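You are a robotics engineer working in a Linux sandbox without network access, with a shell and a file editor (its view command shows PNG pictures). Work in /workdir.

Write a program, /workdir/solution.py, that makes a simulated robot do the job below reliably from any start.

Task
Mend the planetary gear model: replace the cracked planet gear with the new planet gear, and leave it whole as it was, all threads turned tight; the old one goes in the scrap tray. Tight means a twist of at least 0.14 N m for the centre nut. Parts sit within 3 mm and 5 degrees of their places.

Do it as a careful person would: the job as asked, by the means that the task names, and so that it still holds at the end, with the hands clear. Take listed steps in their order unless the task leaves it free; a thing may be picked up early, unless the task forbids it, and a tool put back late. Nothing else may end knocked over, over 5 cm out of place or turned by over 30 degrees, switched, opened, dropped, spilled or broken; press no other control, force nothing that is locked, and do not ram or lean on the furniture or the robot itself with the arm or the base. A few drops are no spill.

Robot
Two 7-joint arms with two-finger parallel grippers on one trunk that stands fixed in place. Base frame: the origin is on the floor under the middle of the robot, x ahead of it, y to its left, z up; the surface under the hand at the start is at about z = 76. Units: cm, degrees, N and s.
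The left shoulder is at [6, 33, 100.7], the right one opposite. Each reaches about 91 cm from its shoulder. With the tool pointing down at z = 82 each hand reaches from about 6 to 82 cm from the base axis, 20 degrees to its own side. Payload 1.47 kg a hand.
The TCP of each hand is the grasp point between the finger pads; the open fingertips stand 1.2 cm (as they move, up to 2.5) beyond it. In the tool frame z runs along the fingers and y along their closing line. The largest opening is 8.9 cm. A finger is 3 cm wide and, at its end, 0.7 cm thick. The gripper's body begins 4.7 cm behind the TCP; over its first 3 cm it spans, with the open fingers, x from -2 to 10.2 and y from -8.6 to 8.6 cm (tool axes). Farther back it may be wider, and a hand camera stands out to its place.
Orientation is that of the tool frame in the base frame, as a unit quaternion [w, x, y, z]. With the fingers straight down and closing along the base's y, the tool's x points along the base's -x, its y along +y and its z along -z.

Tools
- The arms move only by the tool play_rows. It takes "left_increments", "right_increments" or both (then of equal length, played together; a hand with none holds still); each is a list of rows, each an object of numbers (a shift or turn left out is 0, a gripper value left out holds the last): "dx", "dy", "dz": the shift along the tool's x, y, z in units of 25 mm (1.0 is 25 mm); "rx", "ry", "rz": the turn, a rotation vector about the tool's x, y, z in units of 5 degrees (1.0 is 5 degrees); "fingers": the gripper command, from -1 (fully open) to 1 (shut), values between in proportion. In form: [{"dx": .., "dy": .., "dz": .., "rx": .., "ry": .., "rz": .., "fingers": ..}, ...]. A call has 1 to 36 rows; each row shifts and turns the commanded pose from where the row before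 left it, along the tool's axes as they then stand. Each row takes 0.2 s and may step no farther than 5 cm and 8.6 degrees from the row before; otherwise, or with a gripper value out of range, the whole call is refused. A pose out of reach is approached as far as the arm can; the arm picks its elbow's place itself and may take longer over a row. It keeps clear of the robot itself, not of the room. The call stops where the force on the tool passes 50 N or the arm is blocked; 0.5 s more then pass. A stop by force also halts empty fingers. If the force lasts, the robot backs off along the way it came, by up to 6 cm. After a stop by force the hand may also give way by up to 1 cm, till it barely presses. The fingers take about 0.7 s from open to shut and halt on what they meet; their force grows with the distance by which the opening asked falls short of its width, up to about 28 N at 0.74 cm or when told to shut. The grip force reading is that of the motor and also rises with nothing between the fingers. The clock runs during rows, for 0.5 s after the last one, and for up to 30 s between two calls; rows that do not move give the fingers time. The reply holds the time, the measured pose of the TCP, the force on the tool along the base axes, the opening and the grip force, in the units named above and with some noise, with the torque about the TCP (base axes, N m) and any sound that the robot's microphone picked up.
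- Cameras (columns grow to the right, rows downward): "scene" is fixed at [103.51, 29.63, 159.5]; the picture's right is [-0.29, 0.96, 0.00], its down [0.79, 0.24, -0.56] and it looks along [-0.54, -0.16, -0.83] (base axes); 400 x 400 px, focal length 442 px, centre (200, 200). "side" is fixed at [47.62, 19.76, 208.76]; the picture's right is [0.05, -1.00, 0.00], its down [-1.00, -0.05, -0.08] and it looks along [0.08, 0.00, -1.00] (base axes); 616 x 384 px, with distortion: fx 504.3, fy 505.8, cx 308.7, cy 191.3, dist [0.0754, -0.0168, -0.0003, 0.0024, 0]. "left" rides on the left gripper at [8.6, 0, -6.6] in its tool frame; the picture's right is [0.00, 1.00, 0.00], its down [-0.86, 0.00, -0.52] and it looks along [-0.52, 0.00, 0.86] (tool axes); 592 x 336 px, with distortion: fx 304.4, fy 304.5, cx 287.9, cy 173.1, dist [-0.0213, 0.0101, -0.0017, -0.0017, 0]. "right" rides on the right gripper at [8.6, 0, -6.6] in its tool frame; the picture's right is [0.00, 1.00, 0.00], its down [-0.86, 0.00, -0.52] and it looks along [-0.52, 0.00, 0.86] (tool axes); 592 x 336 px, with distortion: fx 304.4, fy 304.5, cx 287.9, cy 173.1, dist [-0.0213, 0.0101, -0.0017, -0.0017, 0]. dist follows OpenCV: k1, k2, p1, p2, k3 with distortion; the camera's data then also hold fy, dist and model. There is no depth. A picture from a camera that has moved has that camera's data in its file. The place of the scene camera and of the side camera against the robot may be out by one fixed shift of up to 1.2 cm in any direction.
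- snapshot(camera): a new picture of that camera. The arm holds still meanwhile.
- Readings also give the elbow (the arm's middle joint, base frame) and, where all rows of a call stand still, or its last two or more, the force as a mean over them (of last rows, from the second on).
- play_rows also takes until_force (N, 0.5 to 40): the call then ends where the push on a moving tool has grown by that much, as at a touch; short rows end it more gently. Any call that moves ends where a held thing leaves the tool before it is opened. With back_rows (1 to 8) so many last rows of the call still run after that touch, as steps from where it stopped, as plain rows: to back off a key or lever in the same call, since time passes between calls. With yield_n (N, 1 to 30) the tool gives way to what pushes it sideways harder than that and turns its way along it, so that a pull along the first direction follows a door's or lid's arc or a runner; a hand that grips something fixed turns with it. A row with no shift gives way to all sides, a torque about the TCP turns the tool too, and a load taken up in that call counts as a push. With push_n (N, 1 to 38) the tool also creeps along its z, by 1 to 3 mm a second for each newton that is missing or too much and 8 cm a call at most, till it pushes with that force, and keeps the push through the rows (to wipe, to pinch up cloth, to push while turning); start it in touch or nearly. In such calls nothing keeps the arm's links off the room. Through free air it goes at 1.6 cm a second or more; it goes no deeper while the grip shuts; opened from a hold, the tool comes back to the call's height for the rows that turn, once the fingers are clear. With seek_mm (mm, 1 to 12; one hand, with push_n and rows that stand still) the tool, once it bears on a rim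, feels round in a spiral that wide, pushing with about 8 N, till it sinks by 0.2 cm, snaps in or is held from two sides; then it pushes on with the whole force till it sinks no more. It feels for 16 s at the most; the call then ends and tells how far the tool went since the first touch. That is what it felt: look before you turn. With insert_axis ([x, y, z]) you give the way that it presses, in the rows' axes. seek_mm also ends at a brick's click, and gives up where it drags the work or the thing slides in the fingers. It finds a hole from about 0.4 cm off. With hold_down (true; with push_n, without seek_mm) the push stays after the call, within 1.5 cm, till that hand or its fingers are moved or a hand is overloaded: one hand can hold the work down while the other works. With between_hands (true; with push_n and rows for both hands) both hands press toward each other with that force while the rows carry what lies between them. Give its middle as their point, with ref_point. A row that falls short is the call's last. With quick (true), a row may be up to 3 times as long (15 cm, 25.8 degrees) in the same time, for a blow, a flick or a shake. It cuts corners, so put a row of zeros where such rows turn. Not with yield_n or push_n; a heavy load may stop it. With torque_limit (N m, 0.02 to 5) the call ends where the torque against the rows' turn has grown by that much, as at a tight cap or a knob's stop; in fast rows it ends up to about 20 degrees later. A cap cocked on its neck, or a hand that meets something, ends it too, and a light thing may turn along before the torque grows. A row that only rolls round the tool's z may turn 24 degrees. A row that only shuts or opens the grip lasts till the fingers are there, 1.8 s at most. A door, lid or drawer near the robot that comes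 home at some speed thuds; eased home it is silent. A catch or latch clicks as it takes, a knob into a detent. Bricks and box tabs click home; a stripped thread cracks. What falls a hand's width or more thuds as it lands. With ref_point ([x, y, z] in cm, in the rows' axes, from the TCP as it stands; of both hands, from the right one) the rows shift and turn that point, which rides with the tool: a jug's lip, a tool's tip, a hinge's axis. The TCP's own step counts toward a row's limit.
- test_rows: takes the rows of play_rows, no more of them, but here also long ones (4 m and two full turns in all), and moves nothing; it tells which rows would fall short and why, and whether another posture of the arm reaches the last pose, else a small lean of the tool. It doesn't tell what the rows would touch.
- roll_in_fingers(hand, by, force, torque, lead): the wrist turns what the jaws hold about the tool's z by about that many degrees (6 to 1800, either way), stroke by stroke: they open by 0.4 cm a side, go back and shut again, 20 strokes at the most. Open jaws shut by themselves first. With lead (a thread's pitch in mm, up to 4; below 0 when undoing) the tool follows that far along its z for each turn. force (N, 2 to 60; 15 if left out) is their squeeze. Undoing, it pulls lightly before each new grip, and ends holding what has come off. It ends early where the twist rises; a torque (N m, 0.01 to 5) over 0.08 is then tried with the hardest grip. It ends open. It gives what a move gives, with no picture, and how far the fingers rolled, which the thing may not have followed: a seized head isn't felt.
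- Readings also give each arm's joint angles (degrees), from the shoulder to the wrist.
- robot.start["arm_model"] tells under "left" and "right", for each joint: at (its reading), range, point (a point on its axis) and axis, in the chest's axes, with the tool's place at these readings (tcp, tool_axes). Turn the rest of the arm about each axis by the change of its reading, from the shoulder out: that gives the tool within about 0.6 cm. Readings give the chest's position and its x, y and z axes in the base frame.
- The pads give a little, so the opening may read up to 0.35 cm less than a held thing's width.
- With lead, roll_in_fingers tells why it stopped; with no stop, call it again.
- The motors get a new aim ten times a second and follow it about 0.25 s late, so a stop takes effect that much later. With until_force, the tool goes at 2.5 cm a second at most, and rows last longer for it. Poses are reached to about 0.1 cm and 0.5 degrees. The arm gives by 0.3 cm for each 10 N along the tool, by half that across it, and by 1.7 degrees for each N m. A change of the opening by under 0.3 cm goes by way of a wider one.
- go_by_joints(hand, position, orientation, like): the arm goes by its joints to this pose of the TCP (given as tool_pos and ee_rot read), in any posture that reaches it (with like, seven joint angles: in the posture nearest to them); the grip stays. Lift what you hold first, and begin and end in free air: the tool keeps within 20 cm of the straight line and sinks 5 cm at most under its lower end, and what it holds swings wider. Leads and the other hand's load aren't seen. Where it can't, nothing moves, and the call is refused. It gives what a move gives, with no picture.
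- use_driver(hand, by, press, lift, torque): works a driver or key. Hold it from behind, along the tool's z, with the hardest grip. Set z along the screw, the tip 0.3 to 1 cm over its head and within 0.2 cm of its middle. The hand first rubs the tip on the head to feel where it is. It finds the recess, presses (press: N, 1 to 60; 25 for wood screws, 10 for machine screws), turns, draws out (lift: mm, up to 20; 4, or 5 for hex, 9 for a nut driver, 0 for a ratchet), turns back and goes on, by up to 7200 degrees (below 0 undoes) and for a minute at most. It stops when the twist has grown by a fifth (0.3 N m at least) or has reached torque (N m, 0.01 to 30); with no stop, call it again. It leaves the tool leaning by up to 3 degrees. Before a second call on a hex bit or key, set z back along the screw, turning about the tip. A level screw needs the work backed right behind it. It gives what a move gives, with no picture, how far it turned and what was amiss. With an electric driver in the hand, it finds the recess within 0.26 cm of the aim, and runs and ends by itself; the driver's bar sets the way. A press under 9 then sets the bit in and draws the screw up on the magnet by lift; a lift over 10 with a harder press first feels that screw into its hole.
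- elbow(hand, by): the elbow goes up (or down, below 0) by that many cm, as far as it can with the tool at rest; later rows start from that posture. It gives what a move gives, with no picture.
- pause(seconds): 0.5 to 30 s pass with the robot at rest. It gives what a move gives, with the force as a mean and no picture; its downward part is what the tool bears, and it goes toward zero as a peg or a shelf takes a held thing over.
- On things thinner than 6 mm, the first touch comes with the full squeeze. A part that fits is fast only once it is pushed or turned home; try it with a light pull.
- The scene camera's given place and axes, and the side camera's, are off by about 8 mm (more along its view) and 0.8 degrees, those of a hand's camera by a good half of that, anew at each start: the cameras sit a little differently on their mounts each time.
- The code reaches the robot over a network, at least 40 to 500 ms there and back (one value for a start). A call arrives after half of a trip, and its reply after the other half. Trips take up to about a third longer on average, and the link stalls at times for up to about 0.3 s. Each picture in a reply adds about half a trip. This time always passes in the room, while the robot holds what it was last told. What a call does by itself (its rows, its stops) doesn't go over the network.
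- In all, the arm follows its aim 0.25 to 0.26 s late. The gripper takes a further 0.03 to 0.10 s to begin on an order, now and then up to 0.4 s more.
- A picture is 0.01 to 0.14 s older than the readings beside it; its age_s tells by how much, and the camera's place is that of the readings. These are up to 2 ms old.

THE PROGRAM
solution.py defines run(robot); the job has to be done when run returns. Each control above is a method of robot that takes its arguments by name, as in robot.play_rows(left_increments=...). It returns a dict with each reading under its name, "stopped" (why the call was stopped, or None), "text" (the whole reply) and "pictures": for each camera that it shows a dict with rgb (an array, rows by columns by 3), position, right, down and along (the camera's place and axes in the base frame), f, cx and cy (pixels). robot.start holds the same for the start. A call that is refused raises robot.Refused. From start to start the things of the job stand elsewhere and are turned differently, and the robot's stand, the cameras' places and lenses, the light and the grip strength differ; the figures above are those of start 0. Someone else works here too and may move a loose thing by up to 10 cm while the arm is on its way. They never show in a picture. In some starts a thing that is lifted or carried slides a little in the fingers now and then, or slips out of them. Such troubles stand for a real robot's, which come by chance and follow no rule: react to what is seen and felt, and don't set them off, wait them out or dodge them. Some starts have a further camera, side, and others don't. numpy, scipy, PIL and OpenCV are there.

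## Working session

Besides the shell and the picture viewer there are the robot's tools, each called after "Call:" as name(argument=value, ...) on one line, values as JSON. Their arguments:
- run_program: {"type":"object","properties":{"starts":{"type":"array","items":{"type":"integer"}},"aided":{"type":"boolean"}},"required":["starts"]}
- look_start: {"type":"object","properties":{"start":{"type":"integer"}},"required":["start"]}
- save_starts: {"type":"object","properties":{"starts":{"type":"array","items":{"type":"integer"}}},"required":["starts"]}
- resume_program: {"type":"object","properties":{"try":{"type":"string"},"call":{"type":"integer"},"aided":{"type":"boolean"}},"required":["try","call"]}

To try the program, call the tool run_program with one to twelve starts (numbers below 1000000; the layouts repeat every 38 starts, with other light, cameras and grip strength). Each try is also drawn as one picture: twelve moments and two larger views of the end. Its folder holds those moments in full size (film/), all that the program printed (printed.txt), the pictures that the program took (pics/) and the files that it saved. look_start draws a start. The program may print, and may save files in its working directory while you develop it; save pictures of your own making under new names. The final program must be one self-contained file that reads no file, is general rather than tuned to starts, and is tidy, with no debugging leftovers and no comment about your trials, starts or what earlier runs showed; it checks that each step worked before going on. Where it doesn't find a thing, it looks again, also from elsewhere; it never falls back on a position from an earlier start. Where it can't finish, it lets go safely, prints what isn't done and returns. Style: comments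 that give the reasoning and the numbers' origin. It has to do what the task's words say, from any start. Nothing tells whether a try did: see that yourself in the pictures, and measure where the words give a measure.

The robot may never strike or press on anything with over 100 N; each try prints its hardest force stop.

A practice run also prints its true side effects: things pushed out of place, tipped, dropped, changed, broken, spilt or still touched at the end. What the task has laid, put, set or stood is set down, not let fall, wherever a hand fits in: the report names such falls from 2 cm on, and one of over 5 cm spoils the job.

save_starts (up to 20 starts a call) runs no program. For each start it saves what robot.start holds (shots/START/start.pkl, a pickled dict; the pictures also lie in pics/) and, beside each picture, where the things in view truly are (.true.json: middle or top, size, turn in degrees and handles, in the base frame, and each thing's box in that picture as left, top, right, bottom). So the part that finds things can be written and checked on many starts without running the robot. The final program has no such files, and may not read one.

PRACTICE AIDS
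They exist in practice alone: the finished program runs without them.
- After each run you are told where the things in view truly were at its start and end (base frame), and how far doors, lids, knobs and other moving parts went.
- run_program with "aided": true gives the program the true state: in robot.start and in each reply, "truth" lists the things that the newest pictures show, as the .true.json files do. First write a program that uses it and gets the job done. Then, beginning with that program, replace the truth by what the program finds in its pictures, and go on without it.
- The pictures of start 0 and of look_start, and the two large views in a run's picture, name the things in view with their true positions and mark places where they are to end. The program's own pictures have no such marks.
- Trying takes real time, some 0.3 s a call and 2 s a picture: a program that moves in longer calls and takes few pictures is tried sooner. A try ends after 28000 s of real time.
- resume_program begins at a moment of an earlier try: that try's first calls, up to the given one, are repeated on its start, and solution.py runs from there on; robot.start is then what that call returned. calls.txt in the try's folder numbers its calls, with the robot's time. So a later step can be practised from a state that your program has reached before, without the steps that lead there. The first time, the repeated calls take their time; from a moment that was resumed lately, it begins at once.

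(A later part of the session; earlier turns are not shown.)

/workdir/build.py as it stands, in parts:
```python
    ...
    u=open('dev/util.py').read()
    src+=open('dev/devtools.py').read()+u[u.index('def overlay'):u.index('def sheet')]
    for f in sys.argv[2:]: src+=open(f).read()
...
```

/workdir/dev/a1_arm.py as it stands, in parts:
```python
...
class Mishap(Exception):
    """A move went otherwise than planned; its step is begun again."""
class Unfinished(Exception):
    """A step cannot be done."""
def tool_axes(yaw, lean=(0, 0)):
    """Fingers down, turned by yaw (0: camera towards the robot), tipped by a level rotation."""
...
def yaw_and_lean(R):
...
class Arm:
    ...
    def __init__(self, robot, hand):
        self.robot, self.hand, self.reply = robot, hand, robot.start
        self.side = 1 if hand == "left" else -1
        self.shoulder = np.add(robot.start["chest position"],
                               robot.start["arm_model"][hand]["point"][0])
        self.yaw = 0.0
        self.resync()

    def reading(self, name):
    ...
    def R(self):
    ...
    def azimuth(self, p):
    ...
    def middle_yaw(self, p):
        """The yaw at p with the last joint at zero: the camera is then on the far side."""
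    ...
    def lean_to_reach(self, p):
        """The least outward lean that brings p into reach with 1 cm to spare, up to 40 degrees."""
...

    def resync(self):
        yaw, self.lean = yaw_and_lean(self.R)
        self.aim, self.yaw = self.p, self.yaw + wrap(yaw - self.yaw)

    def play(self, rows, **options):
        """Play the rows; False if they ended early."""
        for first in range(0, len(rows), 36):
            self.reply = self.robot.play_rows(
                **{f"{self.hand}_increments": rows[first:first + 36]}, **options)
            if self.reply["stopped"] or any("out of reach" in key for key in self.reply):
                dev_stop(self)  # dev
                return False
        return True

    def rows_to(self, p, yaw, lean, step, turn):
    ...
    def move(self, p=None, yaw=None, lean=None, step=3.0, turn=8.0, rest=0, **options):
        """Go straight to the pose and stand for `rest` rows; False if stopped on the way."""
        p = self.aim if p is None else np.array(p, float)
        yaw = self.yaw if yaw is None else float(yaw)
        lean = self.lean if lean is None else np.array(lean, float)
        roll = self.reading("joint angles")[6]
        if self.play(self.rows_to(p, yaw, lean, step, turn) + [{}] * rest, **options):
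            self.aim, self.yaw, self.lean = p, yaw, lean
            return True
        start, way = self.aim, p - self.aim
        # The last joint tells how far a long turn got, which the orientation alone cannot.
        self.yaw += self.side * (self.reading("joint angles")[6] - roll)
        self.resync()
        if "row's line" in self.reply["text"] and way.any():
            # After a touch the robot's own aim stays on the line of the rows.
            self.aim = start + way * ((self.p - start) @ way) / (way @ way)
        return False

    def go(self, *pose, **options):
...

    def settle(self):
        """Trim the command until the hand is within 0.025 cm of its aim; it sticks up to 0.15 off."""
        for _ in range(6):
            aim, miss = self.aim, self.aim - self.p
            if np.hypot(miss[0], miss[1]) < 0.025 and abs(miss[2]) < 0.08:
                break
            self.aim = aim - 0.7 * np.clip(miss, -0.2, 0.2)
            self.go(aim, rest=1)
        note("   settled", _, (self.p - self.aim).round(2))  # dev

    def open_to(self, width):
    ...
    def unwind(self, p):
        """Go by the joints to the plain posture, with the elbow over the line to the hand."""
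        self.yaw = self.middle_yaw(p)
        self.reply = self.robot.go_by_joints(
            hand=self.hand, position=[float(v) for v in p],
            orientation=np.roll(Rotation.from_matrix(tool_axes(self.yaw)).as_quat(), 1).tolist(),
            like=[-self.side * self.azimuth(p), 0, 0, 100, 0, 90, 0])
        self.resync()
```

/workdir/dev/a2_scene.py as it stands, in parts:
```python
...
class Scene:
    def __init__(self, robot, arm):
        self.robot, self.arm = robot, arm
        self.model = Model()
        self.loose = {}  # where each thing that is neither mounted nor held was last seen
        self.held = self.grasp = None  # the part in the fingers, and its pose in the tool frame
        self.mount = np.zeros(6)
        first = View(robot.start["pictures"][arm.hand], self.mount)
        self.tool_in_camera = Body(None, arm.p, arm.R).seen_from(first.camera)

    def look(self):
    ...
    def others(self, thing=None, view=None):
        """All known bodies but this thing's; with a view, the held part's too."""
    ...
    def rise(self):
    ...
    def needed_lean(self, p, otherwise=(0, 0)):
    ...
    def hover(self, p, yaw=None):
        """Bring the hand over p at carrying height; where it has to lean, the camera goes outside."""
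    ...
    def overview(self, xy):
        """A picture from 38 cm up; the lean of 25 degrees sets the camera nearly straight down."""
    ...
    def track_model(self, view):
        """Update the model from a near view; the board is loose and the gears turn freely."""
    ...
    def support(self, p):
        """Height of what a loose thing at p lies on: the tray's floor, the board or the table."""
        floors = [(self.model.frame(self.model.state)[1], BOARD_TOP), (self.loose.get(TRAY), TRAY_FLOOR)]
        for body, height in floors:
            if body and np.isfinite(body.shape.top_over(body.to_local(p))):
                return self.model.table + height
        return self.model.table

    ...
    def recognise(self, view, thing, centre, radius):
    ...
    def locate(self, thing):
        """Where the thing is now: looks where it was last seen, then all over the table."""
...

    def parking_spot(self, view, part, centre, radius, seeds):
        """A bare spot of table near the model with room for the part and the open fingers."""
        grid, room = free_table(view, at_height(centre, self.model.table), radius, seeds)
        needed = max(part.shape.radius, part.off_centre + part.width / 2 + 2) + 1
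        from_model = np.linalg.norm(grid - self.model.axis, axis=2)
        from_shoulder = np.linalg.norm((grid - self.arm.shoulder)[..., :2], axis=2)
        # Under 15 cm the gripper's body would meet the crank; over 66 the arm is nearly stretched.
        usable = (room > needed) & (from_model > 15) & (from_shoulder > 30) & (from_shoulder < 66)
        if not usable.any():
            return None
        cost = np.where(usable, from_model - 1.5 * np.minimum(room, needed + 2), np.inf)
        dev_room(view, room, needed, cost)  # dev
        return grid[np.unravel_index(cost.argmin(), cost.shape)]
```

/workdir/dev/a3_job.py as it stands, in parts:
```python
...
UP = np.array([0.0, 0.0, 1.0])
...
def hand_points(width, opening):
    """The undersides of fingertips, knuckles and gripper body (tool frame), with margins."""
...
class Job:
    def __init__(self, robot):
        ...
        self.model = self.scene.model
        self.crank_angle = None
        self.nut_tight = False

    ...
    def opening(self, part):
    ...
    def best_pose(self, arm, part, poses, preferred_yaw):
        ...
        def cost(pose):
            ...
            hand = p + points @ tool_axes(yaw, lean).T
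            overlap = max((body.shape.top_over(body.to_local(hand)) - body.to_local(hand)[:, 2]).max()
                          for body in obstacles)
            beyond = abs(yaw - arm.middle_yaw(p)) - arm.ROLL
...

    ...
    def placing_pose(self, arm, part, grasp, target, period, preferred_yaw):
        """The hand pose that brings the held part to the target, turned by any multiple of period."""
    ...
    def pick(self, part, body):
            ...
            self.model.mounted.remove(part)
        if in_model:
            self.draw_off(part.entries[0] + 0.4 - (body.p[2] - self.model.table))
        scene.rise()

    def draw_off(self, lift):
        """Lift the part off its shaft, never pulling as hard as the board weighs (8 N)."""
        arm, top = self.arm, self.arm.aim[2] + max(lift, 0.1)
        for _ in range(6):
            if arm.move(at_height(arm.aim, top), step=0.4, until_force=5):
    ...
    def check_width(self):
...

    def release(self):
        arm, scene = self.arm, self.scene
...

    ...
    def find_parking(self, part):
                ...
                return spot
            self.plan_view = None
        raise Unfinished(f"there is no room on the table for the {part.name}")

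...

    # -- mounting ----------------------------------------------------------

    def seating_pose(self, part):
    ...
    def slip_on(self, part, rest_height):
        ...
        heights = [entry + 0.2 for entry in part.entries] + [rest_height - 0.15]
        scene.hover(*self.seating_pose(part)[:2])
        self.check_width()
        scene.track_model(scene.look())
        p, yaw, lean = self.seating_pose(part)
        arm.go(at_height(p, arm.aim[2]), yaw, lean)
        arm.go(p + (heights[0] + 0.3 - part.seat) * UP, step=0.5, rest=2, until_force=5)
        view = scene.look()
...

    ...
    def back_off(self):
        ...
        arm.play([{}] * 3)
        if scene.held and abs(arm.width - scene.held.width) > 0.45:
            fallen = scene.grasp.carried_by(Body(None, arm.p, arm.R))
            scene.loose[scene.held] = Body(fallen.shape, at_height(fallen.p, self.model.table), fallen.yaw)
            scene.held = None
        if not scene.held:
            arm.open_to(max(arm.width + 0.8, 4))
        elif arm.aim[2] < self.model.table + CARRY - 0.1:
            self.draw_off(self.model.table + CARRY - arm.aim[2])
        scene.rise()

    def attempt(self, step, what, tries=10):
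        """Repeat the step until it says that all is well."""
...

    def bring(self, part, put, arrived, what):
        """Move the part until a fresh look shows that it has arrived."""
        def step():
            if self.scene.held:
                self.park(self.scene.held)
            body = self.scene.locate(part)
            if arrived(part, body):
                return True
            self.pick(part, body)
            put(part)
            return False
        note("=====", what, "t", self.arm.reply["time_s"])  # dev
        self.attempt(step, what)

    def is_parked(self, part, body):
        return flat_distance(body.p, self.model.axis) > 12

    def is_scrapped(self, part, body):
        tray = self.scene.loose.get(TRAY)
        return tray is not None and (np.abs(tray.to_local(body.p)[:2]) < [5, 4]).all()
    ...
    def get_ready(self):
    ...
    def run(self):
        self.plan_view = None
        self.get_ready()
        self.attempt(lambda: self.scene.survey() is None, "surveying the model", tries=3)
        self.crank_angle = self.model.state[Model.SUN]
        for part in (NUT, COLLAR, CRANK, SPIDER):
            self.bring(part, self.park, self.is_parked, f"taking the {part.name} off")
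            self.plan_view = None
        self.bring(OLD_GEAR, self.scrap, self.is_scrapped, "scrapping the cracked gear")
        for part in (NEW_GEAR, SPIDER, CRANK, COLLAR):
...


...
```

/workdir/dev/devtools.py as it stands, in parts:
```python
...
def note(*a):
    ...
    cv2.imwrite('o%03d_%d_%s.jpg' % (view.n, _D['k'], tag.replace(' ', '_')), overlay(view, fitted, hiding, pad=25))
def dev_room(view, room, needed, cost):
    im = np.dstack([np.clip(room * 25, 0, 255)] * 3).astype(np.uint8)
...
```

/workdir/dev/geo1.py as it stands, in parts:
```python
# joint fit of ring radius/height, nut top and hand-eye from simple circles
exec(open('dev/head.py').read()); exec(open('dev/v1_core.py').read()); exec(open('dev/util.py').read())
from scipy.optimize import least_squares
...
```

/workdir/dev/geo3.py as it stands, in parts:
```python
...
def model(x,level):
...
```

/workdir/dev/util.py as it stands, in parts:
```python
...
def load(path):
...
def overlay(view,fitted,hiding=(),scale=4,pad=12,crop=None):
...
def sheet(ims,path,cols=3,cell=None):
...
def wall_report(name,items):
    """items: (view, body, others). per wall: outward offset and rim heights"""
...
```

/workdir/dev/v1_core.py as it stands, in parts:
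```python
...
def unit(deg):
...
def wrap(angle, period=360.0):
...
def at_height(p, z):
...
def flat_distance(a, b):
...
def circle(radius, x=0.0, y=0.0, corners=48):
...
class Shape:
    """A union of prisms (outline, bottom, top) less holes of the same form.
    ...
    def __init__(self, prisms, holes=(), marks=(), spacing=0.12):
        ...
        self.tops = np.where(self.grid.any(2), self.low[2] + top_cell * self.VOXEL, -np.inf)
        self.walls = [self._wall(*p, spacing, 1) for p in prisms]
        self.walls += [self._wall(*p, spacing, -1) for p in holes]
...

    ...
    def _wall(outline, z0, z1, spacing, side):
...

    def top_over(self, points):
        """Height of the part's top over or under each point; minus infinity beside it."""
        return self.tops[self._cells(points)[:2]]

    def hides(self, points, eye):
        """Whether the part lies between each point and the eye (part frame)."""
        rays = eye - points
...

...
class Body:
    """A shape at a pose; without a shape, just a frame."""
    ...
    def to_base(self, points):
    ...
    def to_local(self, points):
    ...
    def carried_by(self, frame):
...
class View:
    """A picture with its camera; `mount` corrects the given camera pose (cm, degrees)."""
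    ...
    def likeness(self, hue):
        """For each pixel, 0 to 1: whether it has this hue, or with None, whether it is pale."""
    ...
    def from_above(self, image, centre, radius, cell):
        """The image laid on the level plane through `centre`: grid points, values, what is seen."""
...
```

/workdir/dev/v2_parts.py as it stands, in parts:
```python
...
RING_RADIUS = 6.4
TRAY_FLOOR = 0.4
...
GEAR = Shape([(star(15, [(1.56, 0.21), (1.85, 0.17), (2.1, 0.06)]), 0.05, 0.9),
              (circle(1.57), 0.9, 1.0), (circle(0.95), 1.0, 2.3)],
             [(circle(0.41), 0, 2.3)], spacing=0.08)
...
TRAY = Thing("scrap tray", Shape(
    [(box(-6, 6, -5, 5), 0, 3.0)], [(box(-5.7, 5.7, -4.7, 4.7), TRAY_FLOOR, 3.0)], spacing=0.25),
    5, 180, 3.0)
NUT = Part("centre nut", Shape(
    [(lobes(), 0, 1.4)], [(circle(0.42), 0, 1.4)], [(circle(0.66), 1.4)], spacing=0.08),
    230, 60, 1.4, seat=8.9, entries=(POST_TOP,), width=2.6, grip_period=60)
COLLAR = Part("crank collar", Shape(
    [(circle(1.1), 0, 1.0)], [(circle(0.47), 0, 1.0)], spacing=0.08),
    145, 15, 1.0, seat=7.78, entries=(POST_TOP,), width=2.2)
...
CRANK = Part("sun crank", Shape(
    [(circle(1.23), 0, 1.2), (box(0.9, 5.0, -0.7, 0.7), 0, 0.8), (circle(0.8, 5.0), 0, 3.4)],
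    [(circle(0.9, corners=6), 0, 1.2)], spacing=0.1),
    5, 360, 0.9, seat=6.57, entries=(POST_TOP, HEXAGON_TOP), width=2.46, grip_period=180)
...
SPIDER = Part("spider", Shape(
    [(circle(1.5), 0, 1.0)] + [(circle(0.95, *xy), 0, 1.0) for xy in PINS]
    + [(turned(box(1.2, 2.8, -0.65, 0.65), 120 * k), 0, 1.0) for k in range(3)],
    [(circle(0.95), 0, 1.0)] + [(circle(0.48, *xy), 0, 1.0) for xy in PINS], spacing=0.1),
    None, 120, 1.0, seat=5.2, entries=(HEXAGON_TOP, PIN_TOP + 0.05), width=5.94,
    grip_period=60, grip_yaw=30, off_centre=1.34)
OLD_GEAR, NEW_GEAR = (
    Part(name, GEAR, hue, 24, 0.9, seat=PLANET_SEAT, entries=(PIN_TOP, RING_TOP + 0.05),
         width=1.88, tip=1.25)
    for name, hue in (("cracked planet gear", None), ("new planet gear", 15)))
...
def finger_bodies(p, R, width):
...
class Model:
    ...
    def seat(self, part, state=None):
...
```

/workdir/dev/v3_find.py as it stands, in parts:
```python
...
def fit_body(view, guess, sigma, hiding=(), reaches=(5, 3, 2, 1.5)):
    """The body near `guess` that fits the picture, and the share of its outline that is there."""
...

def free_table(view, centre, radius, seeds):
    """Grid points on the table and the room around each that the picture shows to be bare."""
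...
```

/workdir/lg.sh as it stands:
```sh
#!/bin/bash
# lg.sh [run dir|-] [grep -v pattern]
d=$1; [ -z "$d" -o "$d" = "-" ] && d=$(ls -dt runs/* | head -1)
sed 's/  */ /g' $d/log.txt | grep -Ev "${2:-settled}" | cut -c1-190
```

View /tmp/m.png

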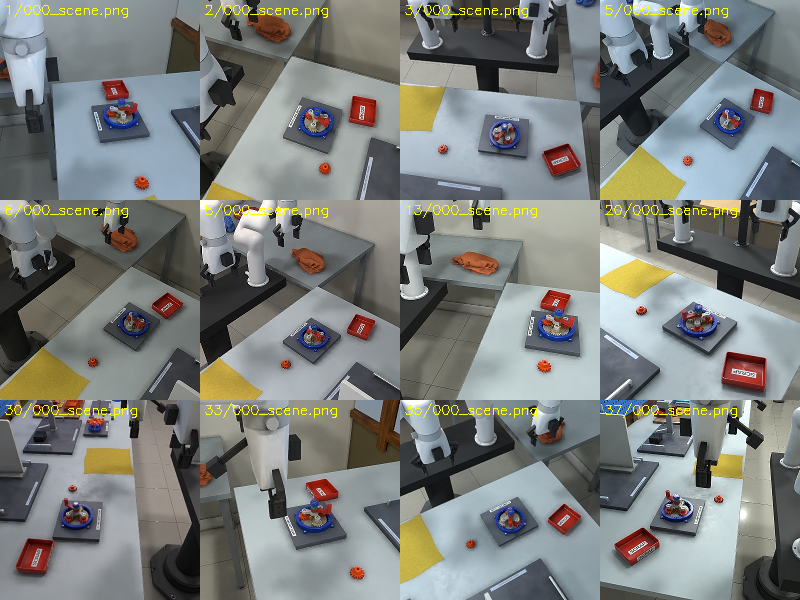

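```bash
cd /workdir && cp -r dev dev_bak1 && python - <<'E'
import re
def sub(path, old, new, count=1):
    s=open(path).read(); assert s.count(old)>=1, (path, old[:50]); open(path,'w').write(s.replace(old,new,count))
def between(path, a, b, new):
    s=open(path).read(); i=s.index(a); j=s.index(b,i) if b else len(s); open(path,'w').write(s[:i]+new+s[j:])

# ---- find: table map
between('dev/v3_find.py','def free_table',None,'''def disk(radius):
    return cv2.getStructuringElement(cv2.MORPH_ELLIPSE, (2 * radius + 1, 2 * radius + 1))


class TableMap:
    """A grid on the table; clutter is where a picture shows neither bare table nor a known thing."""
    CELL = 0.25
    # One picture does not tell how high clutter is; it is taken to reach to the gripper's body.
    CLUTTER_HEIGHT = 7.0

    def __init__(self, view, centre, known):
        self.grid, top, seen = view.from_above(view.smooth, centre, 45, self.CELL)
        pale = view.from_above(view.likeness(None), centre, 45, self.CELL)[1] > 0.9
        # Shadows are soft. The rims of things and of the table change by over 4 % in 0.25 cm.
        light = cv2.GaussianBlur(np.log(top + 10), (0, 0), 0.8)
        slope = np.hypot(cv2.Sobel(light, cv2.CV_32F, 1, 0), cv2.Sobel(light, cv2.CV_32F, 0, 1)).max(2) / 8
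        plain = cv2.erode(((slope < 0.04) & pale & seen).astype(np.uint8), None)
        # The table is the plain area that surrounds the board; the floor beyond its edge is not.
        labels = cv2.connectedComponents(plain, connectivity=4)[1]
        around = self.read(labels, np.array([centre + 14.5 * unit(angle) for angle in range(0, 360, 15)]))
        bare = np.isin(labels, around) & (labels > 0)
        covered = np.any([body.hides(self.grid.reshape(-1, 3), view.p) for body in known], 0)
        clear = (cv2.dilate(bare.astype(np.uint8), disk(2))
                 | cv2.dilate(covered.reshape(bare.shape).astype(np.uint8), disk(4)))
        self.clutter = cv2.morphologyEx(clear, cv2.MORPH_CLOSE, disk(2)) == 0

    def read(self, layer, points):
        cells = np.round((points - self.grid[0, 0])[..., :2] / self.CELL).astype(int)
        return layer[tuple(np.moveaxis(np.clip(cells, 0, len(layer) - 1), -1, 0))]

    def relief(self, bodies):
        """The height over the table of whatever stands at each grid point."""
        tops = [body.top_over(self.grid) - self.grid[..., 2] for body in bodies]
        return np.max([self.CLUTTER_HEIGHT * self.clutter, *tops], 0).astype(np.float32)

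    def distance_to(self, mask):
        return self.CELL * cv2.distanceTransform((~mask).astype(np.uint8), cv2.DIST_L2, 5)
''')
sub('dev/v1_core.py','''    def hides(self, points, eye):
        return self.shape.hides(self.to_local''','''    def top_over(self, points):
        return self.p[2] + self.shape.top_over(self.to_local(points))

    def hides(self, points, eye):
        return self.shape.hides(self.to_local''')
sub('dev/v1_core.py','''        self.walls = [self._wall(*p, spacing, 1)''','''        self.cloud = self.low + (4 * np.argwhere(self.grid[::4, ::4, ::4]) + 0.5) * self.VOXEL
        self.walls = [self._wall(*p, spacing, 1)''')

# ---- arm
sub('dev/a1_arm.py','''        self.yaw = 0.0
        self.resync()''','''        self.resync()''')
between('dev/a1_arm.py','    def resync(self):','    def play(','''    def resync(self):
        """Take the measured pose for the aim; the last joint tells which turn the yaw is in."""
        yaw, self.lean = yaw_and_lean(self.R)
        rough = self.middle_yaw(self.p) + self.side * self.reading("joint angles")[6]
        self.aim, self.yaw = self.p, rough + wrap(yaw - rough)

''')
sub('dev/a1_arm.py','''        roll = self.reading("joint angles")[6]
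''','')
sub('dev/a1_arm.py','''        # The last joint tells how far a long turn got, which the orientation alone cannot.
        self.yaw += self.side * (self.reading("joint angles")[6] - roll)
''','')
sub('dev/a1_arm.py','''    def settle(self):''','''    def follow(self, poses):
        """Go through the poses (p, yaw, lean) without a halt."""
        rows = []
        for pose in poses:
            rows += self.rows_to(*pose, step=2.5, turn=8.0)
            self.aim, self.yaw, self.lean = pose
        if not self.play(rows):
            self.resync()
            raise Mishap(f"the {self.hand} hand was stopped")

    def settle(self):''')
sub('dev/a1_arm.py','''        self.yaw = self.middle_yaw(p)
        self.reply = self.robot.go_by_joints(
            hand=self.hand, position=[float(v) for v in p],
            orientation=np.roll(Rotation.from_matrix(tool_axes(self.yaw)).as_quat(), 1).tolist(),''','''        turn = Rotation.from_matrix(tool_axes(self.middle_yaw(p)))
        self.reply = self.robot.go_by_joints(
            hand=self.hand, position=[float(v) for v in p],
            orientation=np.roll(turn.as_quat(), 1).tolist(),''')

# ---- scene
sub('dev/a2_scene.py','''        self.mount = np.zeros(6)
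''','''        self.map = None
        self.mount = np.zeros(6)
''')
between('dev/a2_scene.py','    def parking_spot(',None,'''    # -- the table ---------------------------------------------------------

    def map_table(self, xy):
        view = self.overview(xy)
        self.map = TableMap(view, self.model.axis, self.others())
        dev_map(self, view)  # dev

    def parking_spot(self, part):
        """A bare spot of table near the model with room for the part and the open fingers."""
        grid, clutter = self.map.grid, self.map.clutter
        room = self.map.distance_to(self.map.relief(self.others(part)) > 0)
        needed = max(part.shape.radius, part.off_centre + part.width / 2 + 2) + 1
        from_model = np.linalg.norm(grid - self.model.axis, axis=2)
        from_shoulder = np.linalg.norm((grid - self.arm.shoulder)[..., :2], axis=2)
        # Under 15 cm the gripper's body would meet the crank; over 66 the arm is nearly stretched.
        usable = (room > needed) & (from_model > 15) & (from_shoulder > 30) & (from_shoulder < 66)
        if not usable.any():
            raise Unfinished(f"there is no room on the table for the {part.name}")
        # Best is near the model, yet with the gripper's body (11 cm) off clutter and the table's edge.
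        cost = (from_model - 1.5 * np.minimum(room, needed + 2)
                - 0.7 * np.minimum(self.map.distance_to(clutter), 11))
        return grid[usable][cost[usable].argmin()]
''')
sub('dev/a2_scene.py',"np.isfinite(body.shape.top_over(body.to_local(p)))","np.isfinite(body.top_over(p))")

# ---- job
J='dev/a3_job.py'
sub(J,'''            overlap = max((body.shape.top_over(body.to_local(hand)) - body.to_local(hand)[:, 2]).max()
                          for body in obstacles)''','''            overlap = max((body.top_over(hand) - hand[:, 2]).max() for body in obstacles)''')
sub(J,'''        self.crank_angle = None
''','''        self.crank_angle = self.first_sight = None
''')
sub(J,'''        if in_model:
            self.draw_off(part.entries[0] + 0.4 - (body.p[2] - self.model.table))
        scene.rise()

    def draw_off(self, lift):
        """Lift the part off its shaft, never pulling as hard as the board weighs (8 N)."""
        arm, top = self.arm, self.arm.aim[2] + max(lift, 0.1)
''','''        self.draw_off()

    def held_body(self):
        return self.scene.grasp.carried_by(Body(None, self.arm.p, self.arm.R))

    def draw_off(self):
        """Lift the held part off its shaft, if any, never pulling as hard as the board weighs (8 N)."""
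        arm, body = self.arm, self.held_body()
        if flat_distance(body.p, self.model.axis) > RING_RADIUS:
            return
        top = arm.aim[2] + max(self.model.table + self.scene.held.entries[0] + 0.4 - body.p[2], 0.1)
''')
between(J,'    def release(self):','    # -- mounting','''    def carry(self, p, yaw, lean, floor=0.0):
        """Bring the hand over p, keeping low so that a part that slips out cannot fall far."""
        arm, scene, table_map = self.arm, self.scene, self.scene.map
        part = scene.held
        # The hand cuts corners by about 0.5 cm; it keeps 0.75 off sideways and 1.2 above.
        relief = self.model.table + 1.2 + np.maximum(
            cv2.dilate(table_map.relief(scene.others(part)), disk(3)), floor)
        points = np.vstack([hand_points(arm.width, arm.width), scene.grasp.to_base(part.shape.cloud)])
        length, angle = flat_distance(p, arm.aim), abs(yaw - arm.yaw) + np.linalg.norm(lean - arm.lean)
        shares = np.linspace(0, 1, int(max(length / 1.0, angle / 7.5)) + 2)
        poses = [(at_height(arm.aim + share * (p - arm.aim), 0), arm.yaw + share * (yaw - arm.yaw),
                  arm.lean + share * (lean - arm.lean)) for share in shares]
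        lowest = []
        for place, *turn in poses:
            hand = place + points @ tool_axes(*turn).T
            lowest.append((table_map.read(relief, hand) - hand[:, 2]).max())
        # The way climbs and sinks by 1.5 cm a row at the most.
        rows_apart = np.abs(np.subtract.outer(np.arange(len(poses)), np.arange(len(poses))))
        heights = np.max(lowest - 1.5 * np.maximum(rows_apart - 1, 0), axis=1)
        note("   carry", np.round(length), round(angle), (heights - heights[0] + arm.aim[2] * 0 + heights[0] - self.model.table).round().astype(int))  # dev
        arm.follow([(at_height(place, z), *turn) for (place, *turn), z in zip(poses, heights)])
        self.check_width()

    def release(self):
        arm, scene = self.arm, self.scene
        part = scene.held
        scene.held, scene.loose[part] = None, self.held_body()
        arm.open_to(self.opening(part))
        scene.rise()

    def set_down(self, p):
        """Go down until the held part touches, which it should do with the hand at p."""
        arm = self.arm
        if arm.aim[2] > p[2] + 1.5:
            arm.go(p + 1.5 * UP, step=0.5, rest=1, until_force=5)
        if arm.move(p - 0.8 * UP, step=0.15, until_force=3):
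            raise Mishap("nothing is under the part")
        self.check_width()
        note("   touch", round(arm.p[2] - p[2], 2))  # dev
        self.release()

    def park(self, part):
        arm, scene = self.arm, self.scene
        spot = scene.parking_spot(part)
        # The crank goes back one way round only, so it is laid down the way it sits in the model.
        target = Body(part.shape, spot, self.model.seat(part).yaw)
        turned_as_seated = yaw_and_lean(target.R @ scene.grasp.R.T)[0]
        middle = arm.middle_yaw(spot)
        preferred = middle + wrap(turned_as_seated - middle) if part is CRANK else arm.yaw
        p, yaw, lean = self.placing_pose(arm, part, scene.grasp, target, 15, preferred)
        self.carry(p, yaw, lean)
        self.set_down(p)

    def scrap(self, part):
        arm, scene = self.arm, self.scene
        for _ in range(3):
            tray = scene.loose[TRAY]
            # The tray has 2.6 cm to spare around the gear; 1.5 of them may save a lean.
            spot = tray.p + TRAY_FLOOR * UP
            if arm.lean_to_reach(spot + 8 * UP):
                spot = spot - 1.5 * unit(arm.azimuth(spot))
            p, yaw, lean = self.placing_pose(arm, part, scene.grasp, Body(part.shape, spot, 0), 15, arm.yaw)
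            if arm.lean_to_reach(p + 4 * UP):
                yaw, lean = arm.middle_yaw(p), scene.needed_lean(p + 4 * UP)
                p = at_height(spot - tool_axes(yaw, lean) @ scene.grasp.p, p[2])
            self.carry(p, yaw, lean, floor=TRAY.shape.height)
            seen = scene.recognise(scene.look(), TRAY, tray.p, 10)
            if seen is None:
                break
            scene.loose[TRAY] = seen
            if flat_distance(seen.p, tray.p) < 0.7:
                return self.set_down(p)
        raise Mishap("the scrap tray is not where it was")

''')
sub(J,'''        scene.hover(*self.seating_pose(part)[:2])
        self.check_width()
        scene.track_model(scene.look())
        p, yaw, lean = self.seating_pose(part)
        arm.go(at_height(p, arm.aim[2]), yaw, lean)
''','''        p, yaw, lean = self.seating_pose(part)
        self.carry(p, yaw, lean)
''')
between(J,'        if scene.held and abs(arm.width - scene.held.width) > 0.45:','    def attempt','''        if scene.held and abs(arm.width - scene.held.width) > 0.45:
            fallen = self.held_body()
            scene.loose[scene.held] = Body(fallen.shape, at_height(fallen.p, self.model.table), fallen.yaw)
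            scene.held = None
        if scene.held:
            self.draw_off()
        else:
            arm.open_to(max(arm.width + 0.8, 4))
            scene.rise()

''')
between(J,'    def bring(self','    def is_parked','''    def bring(self, part, put, arrived, what):
        """Move the part until a fresh look shows that it has arrived."""
        scene = self.scene

        def step():
            if scene.held:
                self.park(scene.held)
            far_end = scene.locate(TRAY) if part is OLD_GEAR else scene.loose.get(part)
            scene.map_table((self.model.axis + far_end.p) / 2 if far_end else self.model.axis - 4 * unit(0))
            body = scene.locate(part)
            if not arrived(part, body):
                self.pick(part, body)
                put(part)
                body = scene.locate(part)
            return arrived(part, body)
        note("=====", what, "t", self.arm.reply["time_s"])  # dev
        self.attempt(step, what)

''')
sub(J,'''        self.plan_view = None
        self.get_ready()''','''        self.get_ready()''')
sub(J,'''        for part in (NUT, COLLAR, CRANK, SPIDER):
            self.bring(part, self.park, self.is_parked, f"taking the {part.name} off")
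            self.plan_view = None
''','''        for thing in (TRAY, NEW_GEAR):
            self.attempt(lambda: self.scene.locate(thing), f"finding the {thing.name}")
        for part in (NUT, COLLAR, CRANK, SPIDER):
            self.bring(part, self.park, self.is_parked, f"taking the {part.name} off")
''')
between('dev/devtools.py','def dev_room',None,'''def dev_map(scene, view):
    m = scene.map
    top = view.from_above(view.smooth, m.grid[180, 180], 45, m.CELL)[1][:, :, ::-1].copy()
    top[m.clutter] = top[m.clutter] * 0.5 + [0, 0, 120]
    cv2.imwrite('map%03d.png' % view.n, top[::-1, ::-1].astype(np.uint8))
''')
E
python build.py dev
```

```text
dev 1605 lines
```

Call:
run_program(starts=[11])

```text
start 11: the program ran to its end; ended at 825 s after 475 calls; force stops 0; side effects: planet worn is still touched; picture: runs/017_start11/film.png
truly, at the start (base frame, cm): planet carrier middle [56.8, 16.0, 80.3], turned -90.0 degrees; sun gear middle [56.8, 16.0, 81.3], turned -90.0 degrees; planet gear middle [59.6, 0.2, 77.2], turned 79.0 degrees; planet gear middle [59.7, 17.7, 80.0], turned -42.0 degrees; planet gear middle [53.9, 17.7, 80.1], turned 174.0 degrees; three-armed spider middle [56.8, 15.1, 81.7], turned -90.0 degrees; sun crank middle [58.8, 14.8, 84.2], turned -30.0 degrees; crank collar middle [56.8, 16.0, 84.3], turned -90.0 degrees; centre nut middle [56.8, 16.0, 85.6], turned -90.0 degrees; cracked planet gear middle [56.8, 12.6, 80.0], turned 102.0 degrees; scrap tray top [63.4, 37.3, 76.4], turned -72.0 degrees; dust cloth middle [46.2, -30.2, 76.1]; planetary gear board middle [56.0, 16.0, 81.0], turned -90.0 degrees
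truly, at the end (base frame, cm): planet carrier middle [56.8, 16.0, 80.3], turned -90.0 degrees; sun gear middle [56.8, 16.0, 81.3], turned -90.0 degrees; planet gear middle [59.6, 0.2, 77.2], turned 79.0 degrees; planet gear middle [59.8, 17.6, 80.0], turned -43.0 degrees; planet gear middle [53.9, 17.6, 80.0], turned 175.0 degrees; three-armed spider middle [55.2, -9.2, 76.5], turned -90.0 degrees; sun crank middle [44.6, -1.9, 77.7], turned -31.0 degrees; crank collar middle [41.5, 20.8, 76.5], turned -90.0 degrees; centre nut middle [51.7, 0.0, 76.7], turned 113.0 degrees; cracked planet gear middle [63.6, 37.3, 81.3], turned 97.0 degrees; scrap tray top [63.4, 37.3, 76.4], turned -72.0 degrees; scrap tray middle [63.4, 37.3, 77.5], turned -72.0 degrees; planetary gear board middle [56.0, 15.9, 81.0], turned -90.0 degrees; dust cloth middle [46.2, -30.2, 76.1]
truly, parts that move: cam crank turns from 0 (shut) to 360 (open) degrees: -0 at the start, -0 to -0 on the way, -0 at the end
scrapping the cracked gear: the scrap tray is not where it was; trying again
scrapping the cracked gear: the scrap tray is not where it was; trying again
scrapping the cracked gear: the left hand was stopped; trying again
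scrapping the cracked gear: the scrap tray is not where it was; trying again
scrapping the cracked gear: the fingers missed the cracked planet gear; trying again
scrapping the cracked gear: the scrap tray is not where it was; trying again
scrapping the cracked gear: the scrap tray is not where it was; trying again
scrapping the cracked gear: the scrap tray is not where it was; trying again
scrapping the cracked gear: the scrap tray is not where it was; trying again
scrapping the cracked gear: the scrap tray is not where it was; trying again
Not done: scrapping the cracked gear did not succeed.
```

```bash
cd /workdir && ./lg.sh - "settled|sighting|pose cost|stroke|look" | sed -n 6,75p; d=$(ls -dt runs/* | head -1); python mont.py /tmp/m.png 3 1.2 - $(ls $d/map*.png | head -6)
```

```text
survey [ 0.13 0.04 0.97 -0.01 0.21 -0.09] [ 56.81 15.93 75.93 -90. -0.03 -0.07 60.02 0.81] [0.81 0.93 0.69 0.78 0.75 0.69 0.54 0.71 0.89 0.7 0.94 0.67]
orange [0.21 0.65 0.93]
 confirm scrap tray [63.37 37.27 75.93] 107.8 tilt 0.0 share 0.62 colour 0.91
 confirm new planet gear [59.69 0.17 75.93] 6.6 tilt 0.0 share 0.8 colour 1.0
===== taking the centre nut off t 103.3
 model [ 56.82 15.94 75.93 -90.03 -0.04 0.07 59.43 -1.05] [0.69 0.94 0.71 0.75 0.4 0.73 0.4 0.84 0.83 0.72 1. 0.65]
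 confirm centre nut [56.81 15.94 84.84] -91.8 tilt 0.5 share 0.71 colour 0.81
grip centre nut [56.81 15.99 87.53] 28 [-0. 0.] w 2.58 F [ 0.4 -1. 1.2]
 pull False
 pull True
 grasp [ 0.08 -0.09 2.72] share 0.66 tilt 0.6 off axis [ 0.03 0. -0.91]
 carry 17.0 26 [14 14 14 14 14 12 11 10 10 8 8 8 7 7 6 5 4 4]
 touch 0.04
 confirm centre nut [51.73 -0.1 75.93] 53.4 tilt 0.0 share 0.77 colour 0.8
===== taking the crank collar off t 244.9
 model [ 56.84 15.94 75.93 -89.9 0.04 0.02 59.22 -1.23] [0.68 0.97 0.68 0.81 0.13 0.74 0.65 0.83 0.88 0.66 0.68]
 confirm crank collar [56.83 15.94 83.71] -91.3 tilt 0.3 share 0.68 colour 0.9
grip crank collar [56.83 15.95 86.4 ] 164 [-0. -0.] w 2.2 F [ 0.6 0.4 -0.2]
 grasp [-0.02 -0.08 2.71] share 0.58 tilt 0.0 off axis [0. 0.05 0.01]
 carry 16.0 0 [14 14 14 14 12 11 10 10 9 8 8 7 7 7 6 7 7 7]
 touch -0.0
 confirm crank collar [41.55 20.75 75.93] 7.7 tilt 0.0 share 0.8 colour 0.95
===== taking the sun crank off t 278.9
 model [ 56.83 15.92 75.93 -89.86 0.02 0.1 58.91 -1.23] [0.67 0.99 0.76 0.75 0.61 0.72 0.75 0.87 0.88 0.58]
 confirm sun crank [56.83 15.92 82.42] -30.7 tilt 1.8 share 0.72 colour 1.0
grip sun crank [56.87 15.91 85.09] 149 [-0. -0.] w 2.49 F [ 0.1 -0.4 0.2]
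 grasp [-0.11 -0.09 2.69] share 0.76 tilt 2.2 off axis [-0.04 0.04 0.09]
 carry 22.0 2 [14 14 14 14 14 12 11 10 8 8 8 7 6 6 6 6 6 6 5 5 4 4 4]
 touch -0.04
 confirm sun crank [42.67 -0.79 75.93] -31.2 tilt 0.0 share 0.75 colour 1.0
===== taking the spider off t 315.0
 model [ 56.84 15.91 75.93 -89.95 0.02 0.11 58.3 -1.23] [0.65 0.9 0.67 0.83 0.58 0.74 0.81 0.68 0.91]
 confirm spider [56.83 15.91 81.11] -89.9 tilt 0.2 share 0.92 colour 1.0
grip spider [56.81 14.55 83.46] 180 [ 0. -0.] w 5.92 F [-0.1 -0.1 -0.2]
 grasp [-0.02 -1.45 2.34] share 0.8 tilt 0.6 off axis [-0.02 0.06 0.02]
 carry 24.0 1 [14 14 14 14 13 12 10 10 10 8 7 6 6 6 6 6 6 6 6 6 6 6 5 6 6 6]
 touch 0.03
 confirm spider [55.18 -8.42 75.93] 29.8 tilt 0.0 share 0.59 colour 1.0
===== scrapping the cracked gear t 354.7
 confirm scrap tray [63.62 37.29 75.93] 107.2 tilt 0.0 share 0.54 colour 0.86
 confirm scrap tray [63.62 37.3 75.93] 107.3 tilt 0.0 share 0.51 colour 0.86
 confirm scrap tray [63.6 37.29 75.93] 107.4 tilt 0.0 share 0.5 colour 0.86
 confirm scrap tray [63.62 37.3 75.93] 107.3 tilt 0.0 share 0.64 colour 0.86
 model [ 56.84 15.89 75.93 -89.94 0.08 -0.23 60.6 -1.23] [0.79 0.94 0.79 0.82 0.64 0.81 0.85 0.74]
 confirm cracked planet gear [56.85 12.5 78.82] -90.4 tilt 0.4 share 0.74 colour 1.0
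grip cracked planet gear [56.79 12.41 82.54] 90 [-0. 0.] w 1.88 F [0.2 0. 0.5]
 grasp [-0.16 -0.08 3.73] share 0.51 tilt 0.6 off axis [-0.03 0.04 0.01]
 carry 26.0 1 [15 15 15 15 15 15 15 15 13 12 10 9 9 9 8 8 8 8 8 8 8 8 8 8 8 8 8]
 confirm scrap tray [63.45 37.07 75.94] 107.5 tilt 0.0 share 0.43 colour 0.92
 confirm scrap tray [65.41 29.51 75.93] 98.2 tilt 0.0 share 0.11 colour 0.58
MISHAP scrapping the cracked gear the scrap tray is not where it was
 carry 11.0 0 [5 7 8 8 8 8 8 8 8 8 6 5]
 touch 0.02
 confirm scrap tray [63.35 37.17 75.93] 108.4 tilt 0.0 share 0.44 colour 0.91
 confirm scrap tray [63.15 45.4 75.93] 78.3 tilt 0.0 share 0.17 colour 0.54
 confirm scrap tray [63.61 37.29 75.93] 107.3 tilt 0.0 share 0.6 colour 0.86
 confirm cracked planet gear [54.8 30.89 75.93] 6.9 tilt 0.0 share 0.76 colour 1.0
grip cracked planet gear [54.86 30.92 79.64] 172 [-0. -0.] w 1.86 F [-0.3 0.9 -0.1]
 grasp [-0.08 -0.12 3.69] share 0.57 tilt 0.0 off axis 
 carry 11.0 5 [12 12 12 12 12 10 9 8 8 8 8 8]
 confirm scrap tray [63.59 37.37 75.93] 107.5 tilt 0.0 share 0.41 colour 0.85
 confirm scrap tray [57.23 32.37 75.93] 3.7 tilt 0.0 share 0.12 colour 0.45
 confirm scrap tray [63.66 45.09 75.93] 145.9 tilt 0.0 share 0.07 colour 0.41
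 confirm scrap tray [71.1 39.26 75.93] 21.5 tilt 0.0 share 0.22 colour 0.41
MISHAP scrapping the cracked gear the scrap tray is not where it was
 carry 17.0 0 [5 6 8 8 8 8 8 8 8 8 7 5 5 5 5 5 5 5]
 touch 0.0
 confirm scrap tray [63.63 37.33 75.93] 107.4 tilt 0.0 share 0.61 colour 0.86
 confirm cracked planet gear [70.55 22.03 75.93] 2.2 tilt 0.0 share 0.75 colour 1.0
grip cracked planet gear [70.55 22.02 79.71] 167 [-0. -0.] w 1.87 F [0.2 0.4 0.6]
```

View /tmp/m.png

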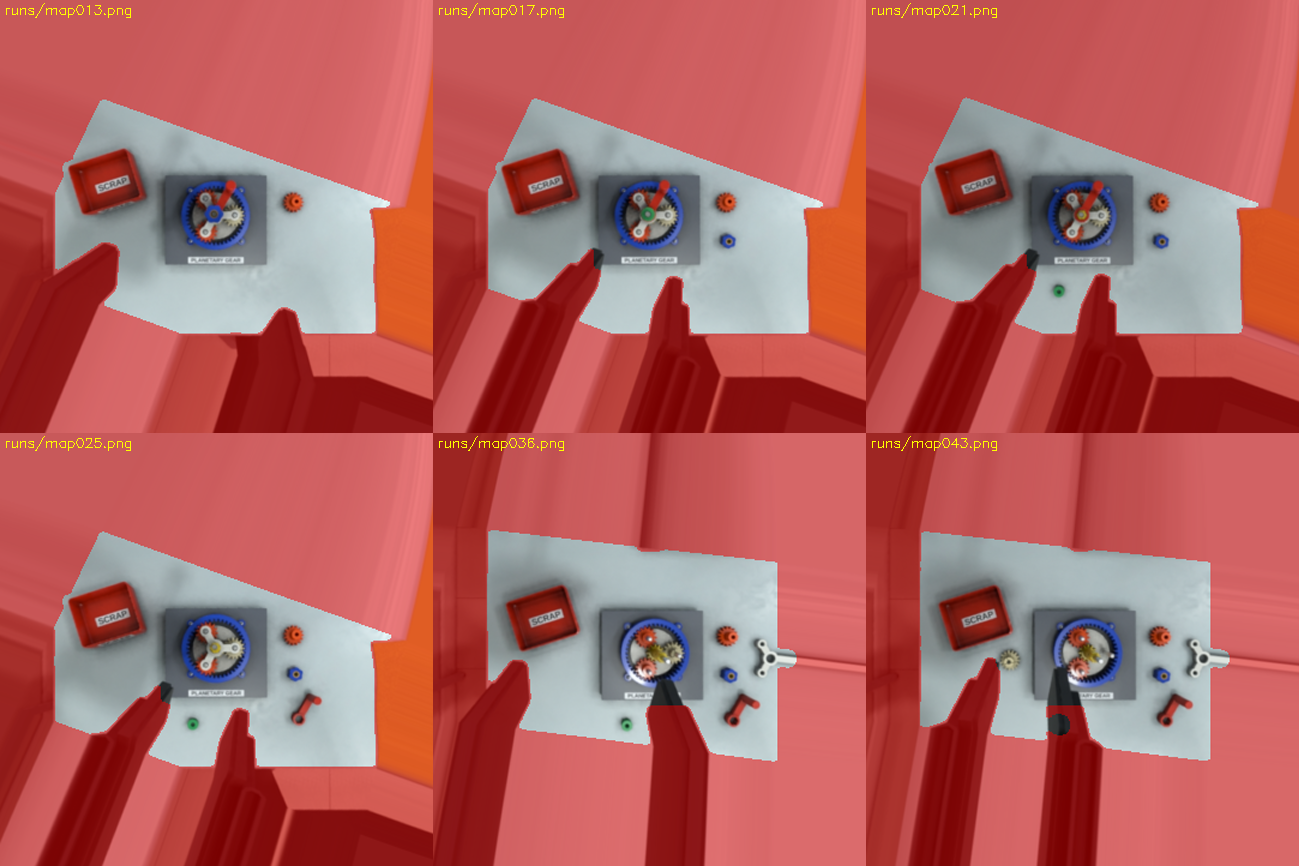

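```bash
cd /workdir && d=$(ls -dt runs/* | head -1); ls $d | grep scrap | head -12; python mont.py /tmp/m.png 2 0.8 - $(ls $d/o*scrap_tray.jpg | sed -n '1p;2p;5p;6p')
```

```text
o010_7_scrap_tray.jpg
o029_25_scrap_tray.jpg
o031_26_scrap_tray.jpg
o033_27_scrap_tray.jpg
o035_28_scrap_tray.jpg
o039_32_scrap_tray.jpg
o039_33_scrap_tray.jpg
o040_34_scrap_tray.jpg
o040_35_scrap_tray.jpg
o042_36_scrap_tray.jpg
o046_40_scrap_tray.jpg
o046_41_scrap_tray.jpg
```

View /tmp/m.png

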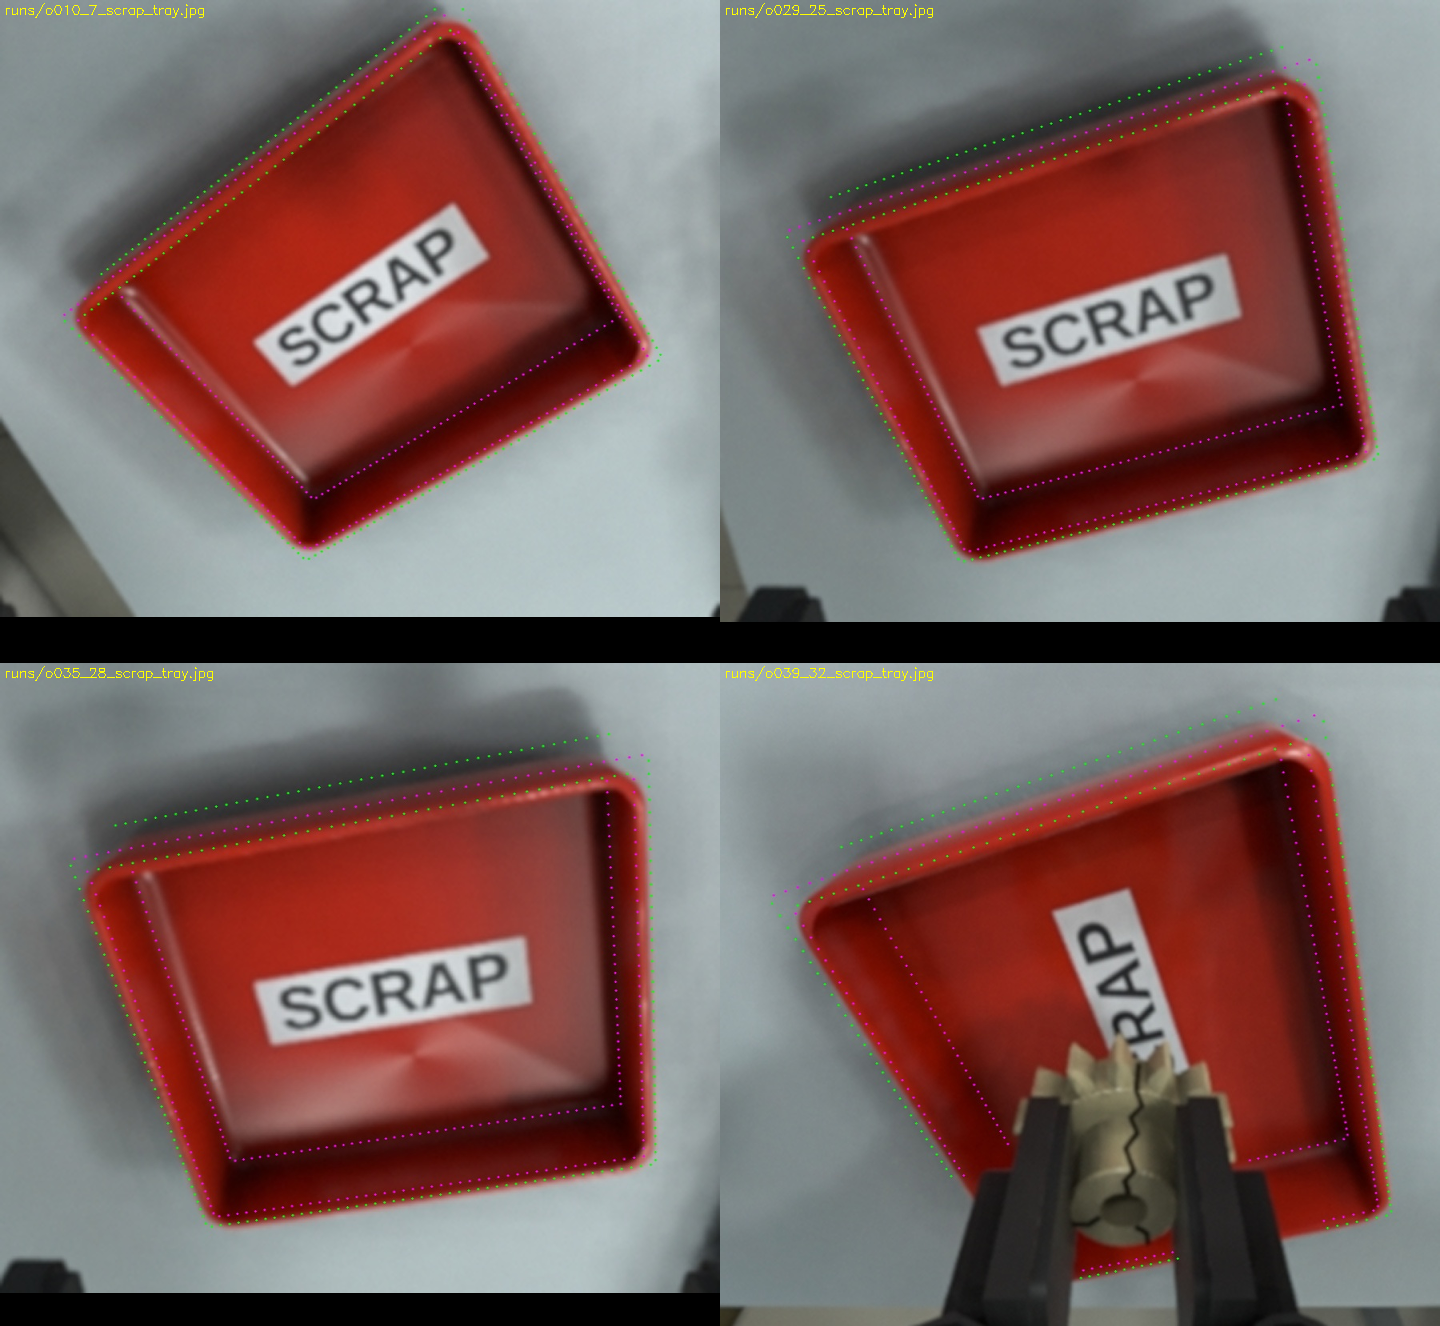

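```bash
cd /workdir && cat > dev/lab.py <<'E'
import sys,glob,pickle,os
sys.path.insert(0,'/workdir')
src=''.join(open(f'/workdir/dev/{f}.py').read() for f in ('head','v1_core','v2_parts','v3_find','a1_arm','a2_scene','a3_job'))
exec(compile(src,'sol','exec'))
exec(open('/workdir/dev/util.py').read())
np.set_printoptions(suppress=True,linewidth=200,precision=2)
def note(*a): pass
def dev_overlay(*a): pass
def dev_map(*a): pass
def runviews(run):
    run=glob.glob(f'/workdir/runs/{run}*')[0]
    P=sorted(glob.glob(run+'/pics/*_left.png'),key=lambda f:int(f.split('/')[-1].split('_')[0]))
    P=[p for p in P if '/000_' not in p]
    V=pickle.load(open(run+'/views.pkl','rb'))
    def get(n):
        r=V[n-1]; v=View(load(P[n-1]),V[-1]['mount']); v.tool=Body(None,*r['tool']); v.in_hand=finger_bodies(v.tool.p,v.tool.R,r['w']); v.rec=r; v.n=n; return v
    return V,get
def tagged(run,tag):
    V,get=runviews(run)
    return [(get(r['n']),[f for f in r['fits'] if f[0]==tag]) for r in V if any(f[0]==tag for f in r['fits'])]
E
cat > /tmp/t.py <<'E'
exec(open('/workdir/dev/lab.py').read())
def rounded_box(x,y,r):
    return np.vstack([circle(r, sx*(x-r), sy*(y-r), 24)[6*k:6*k+7 if k<3 else 24] for k,(sx,sy) in enumerate([(1,1),(-1,1),(-1,-1),(1,-1)])])
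items=tagged('017','scrap tray')
for shape in [Shape([(rounded_box(5.95,4.95,0.7),2.6,2.9),(rounded_box(5.5,4.5,0.5),0,2.6)],[(rounded_box(5.65,4.65,0.45),2.5,2.9),(rounded_box(5.3,4.3,0.4),0.4,2.6)],spacing=0.25)]:
    L=[];ims=[]
    for v,f in items[:9]:
        hid=[]
        if v.rec['held']: hid=[Body(GEAR,[-0.1,-0.1,3.7],np.diag([-1,1,-1.])).carried_by(v.tool)]
        b=Body(shape,[63.45,37.25,75.97],107.8)
        b2,s=fit_body(v,b,[.5,.5,.01,.01,.01,3],hid); print(v.n,b2.p,round(b2.yaw,1),round(s,2)); L.append((v,b,hid)); ims.append(overlay(v,[b],hid))
    wall_report('tray',L)
sheet([ims[i] for i in (0,1,4,5)],'/tmp/m.png',2,650)
E
python /tmp/t.py
```

```text
10 [63.42 37.25 75.97] 107.8 0.96
29 [63.38 37.22 75.97] 107.6 0.85
31 [63.31 37.24 75.97] 107.4 0.61
33 [63.28 37.24 75.97] 107.4 0.57
35 [63.42 37.25 75.97] 107.8 0.66
39 [63.33 37.21 75.97] 107.5 0.65
40 [63.38 37.19 75.97] 107.6 0.91
42 [63.31 37.23 75.97] 107.3 0.65
46 [63.39 37.25 75.97] 107.6 0.54
tray wall0 n=1840 out -0.014 z0 2.6+0.56(387) z1 2.9+0.06(1442) med|r| 0.63
tray wall1 n=286 out -0.104 z0 0+0.21(286) z1 2.6+0.00(0) med|r| 2.93
tray wall2 n=1382 out -0.018 z0 2.5+0.00(0) z1 2.9+0.24(1378) med|r| 0.78
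tray wall3 n=913 out -0.002 z0 0.4-0.15(899) z1 2.6+0.00(0) med|r| 1.14
```

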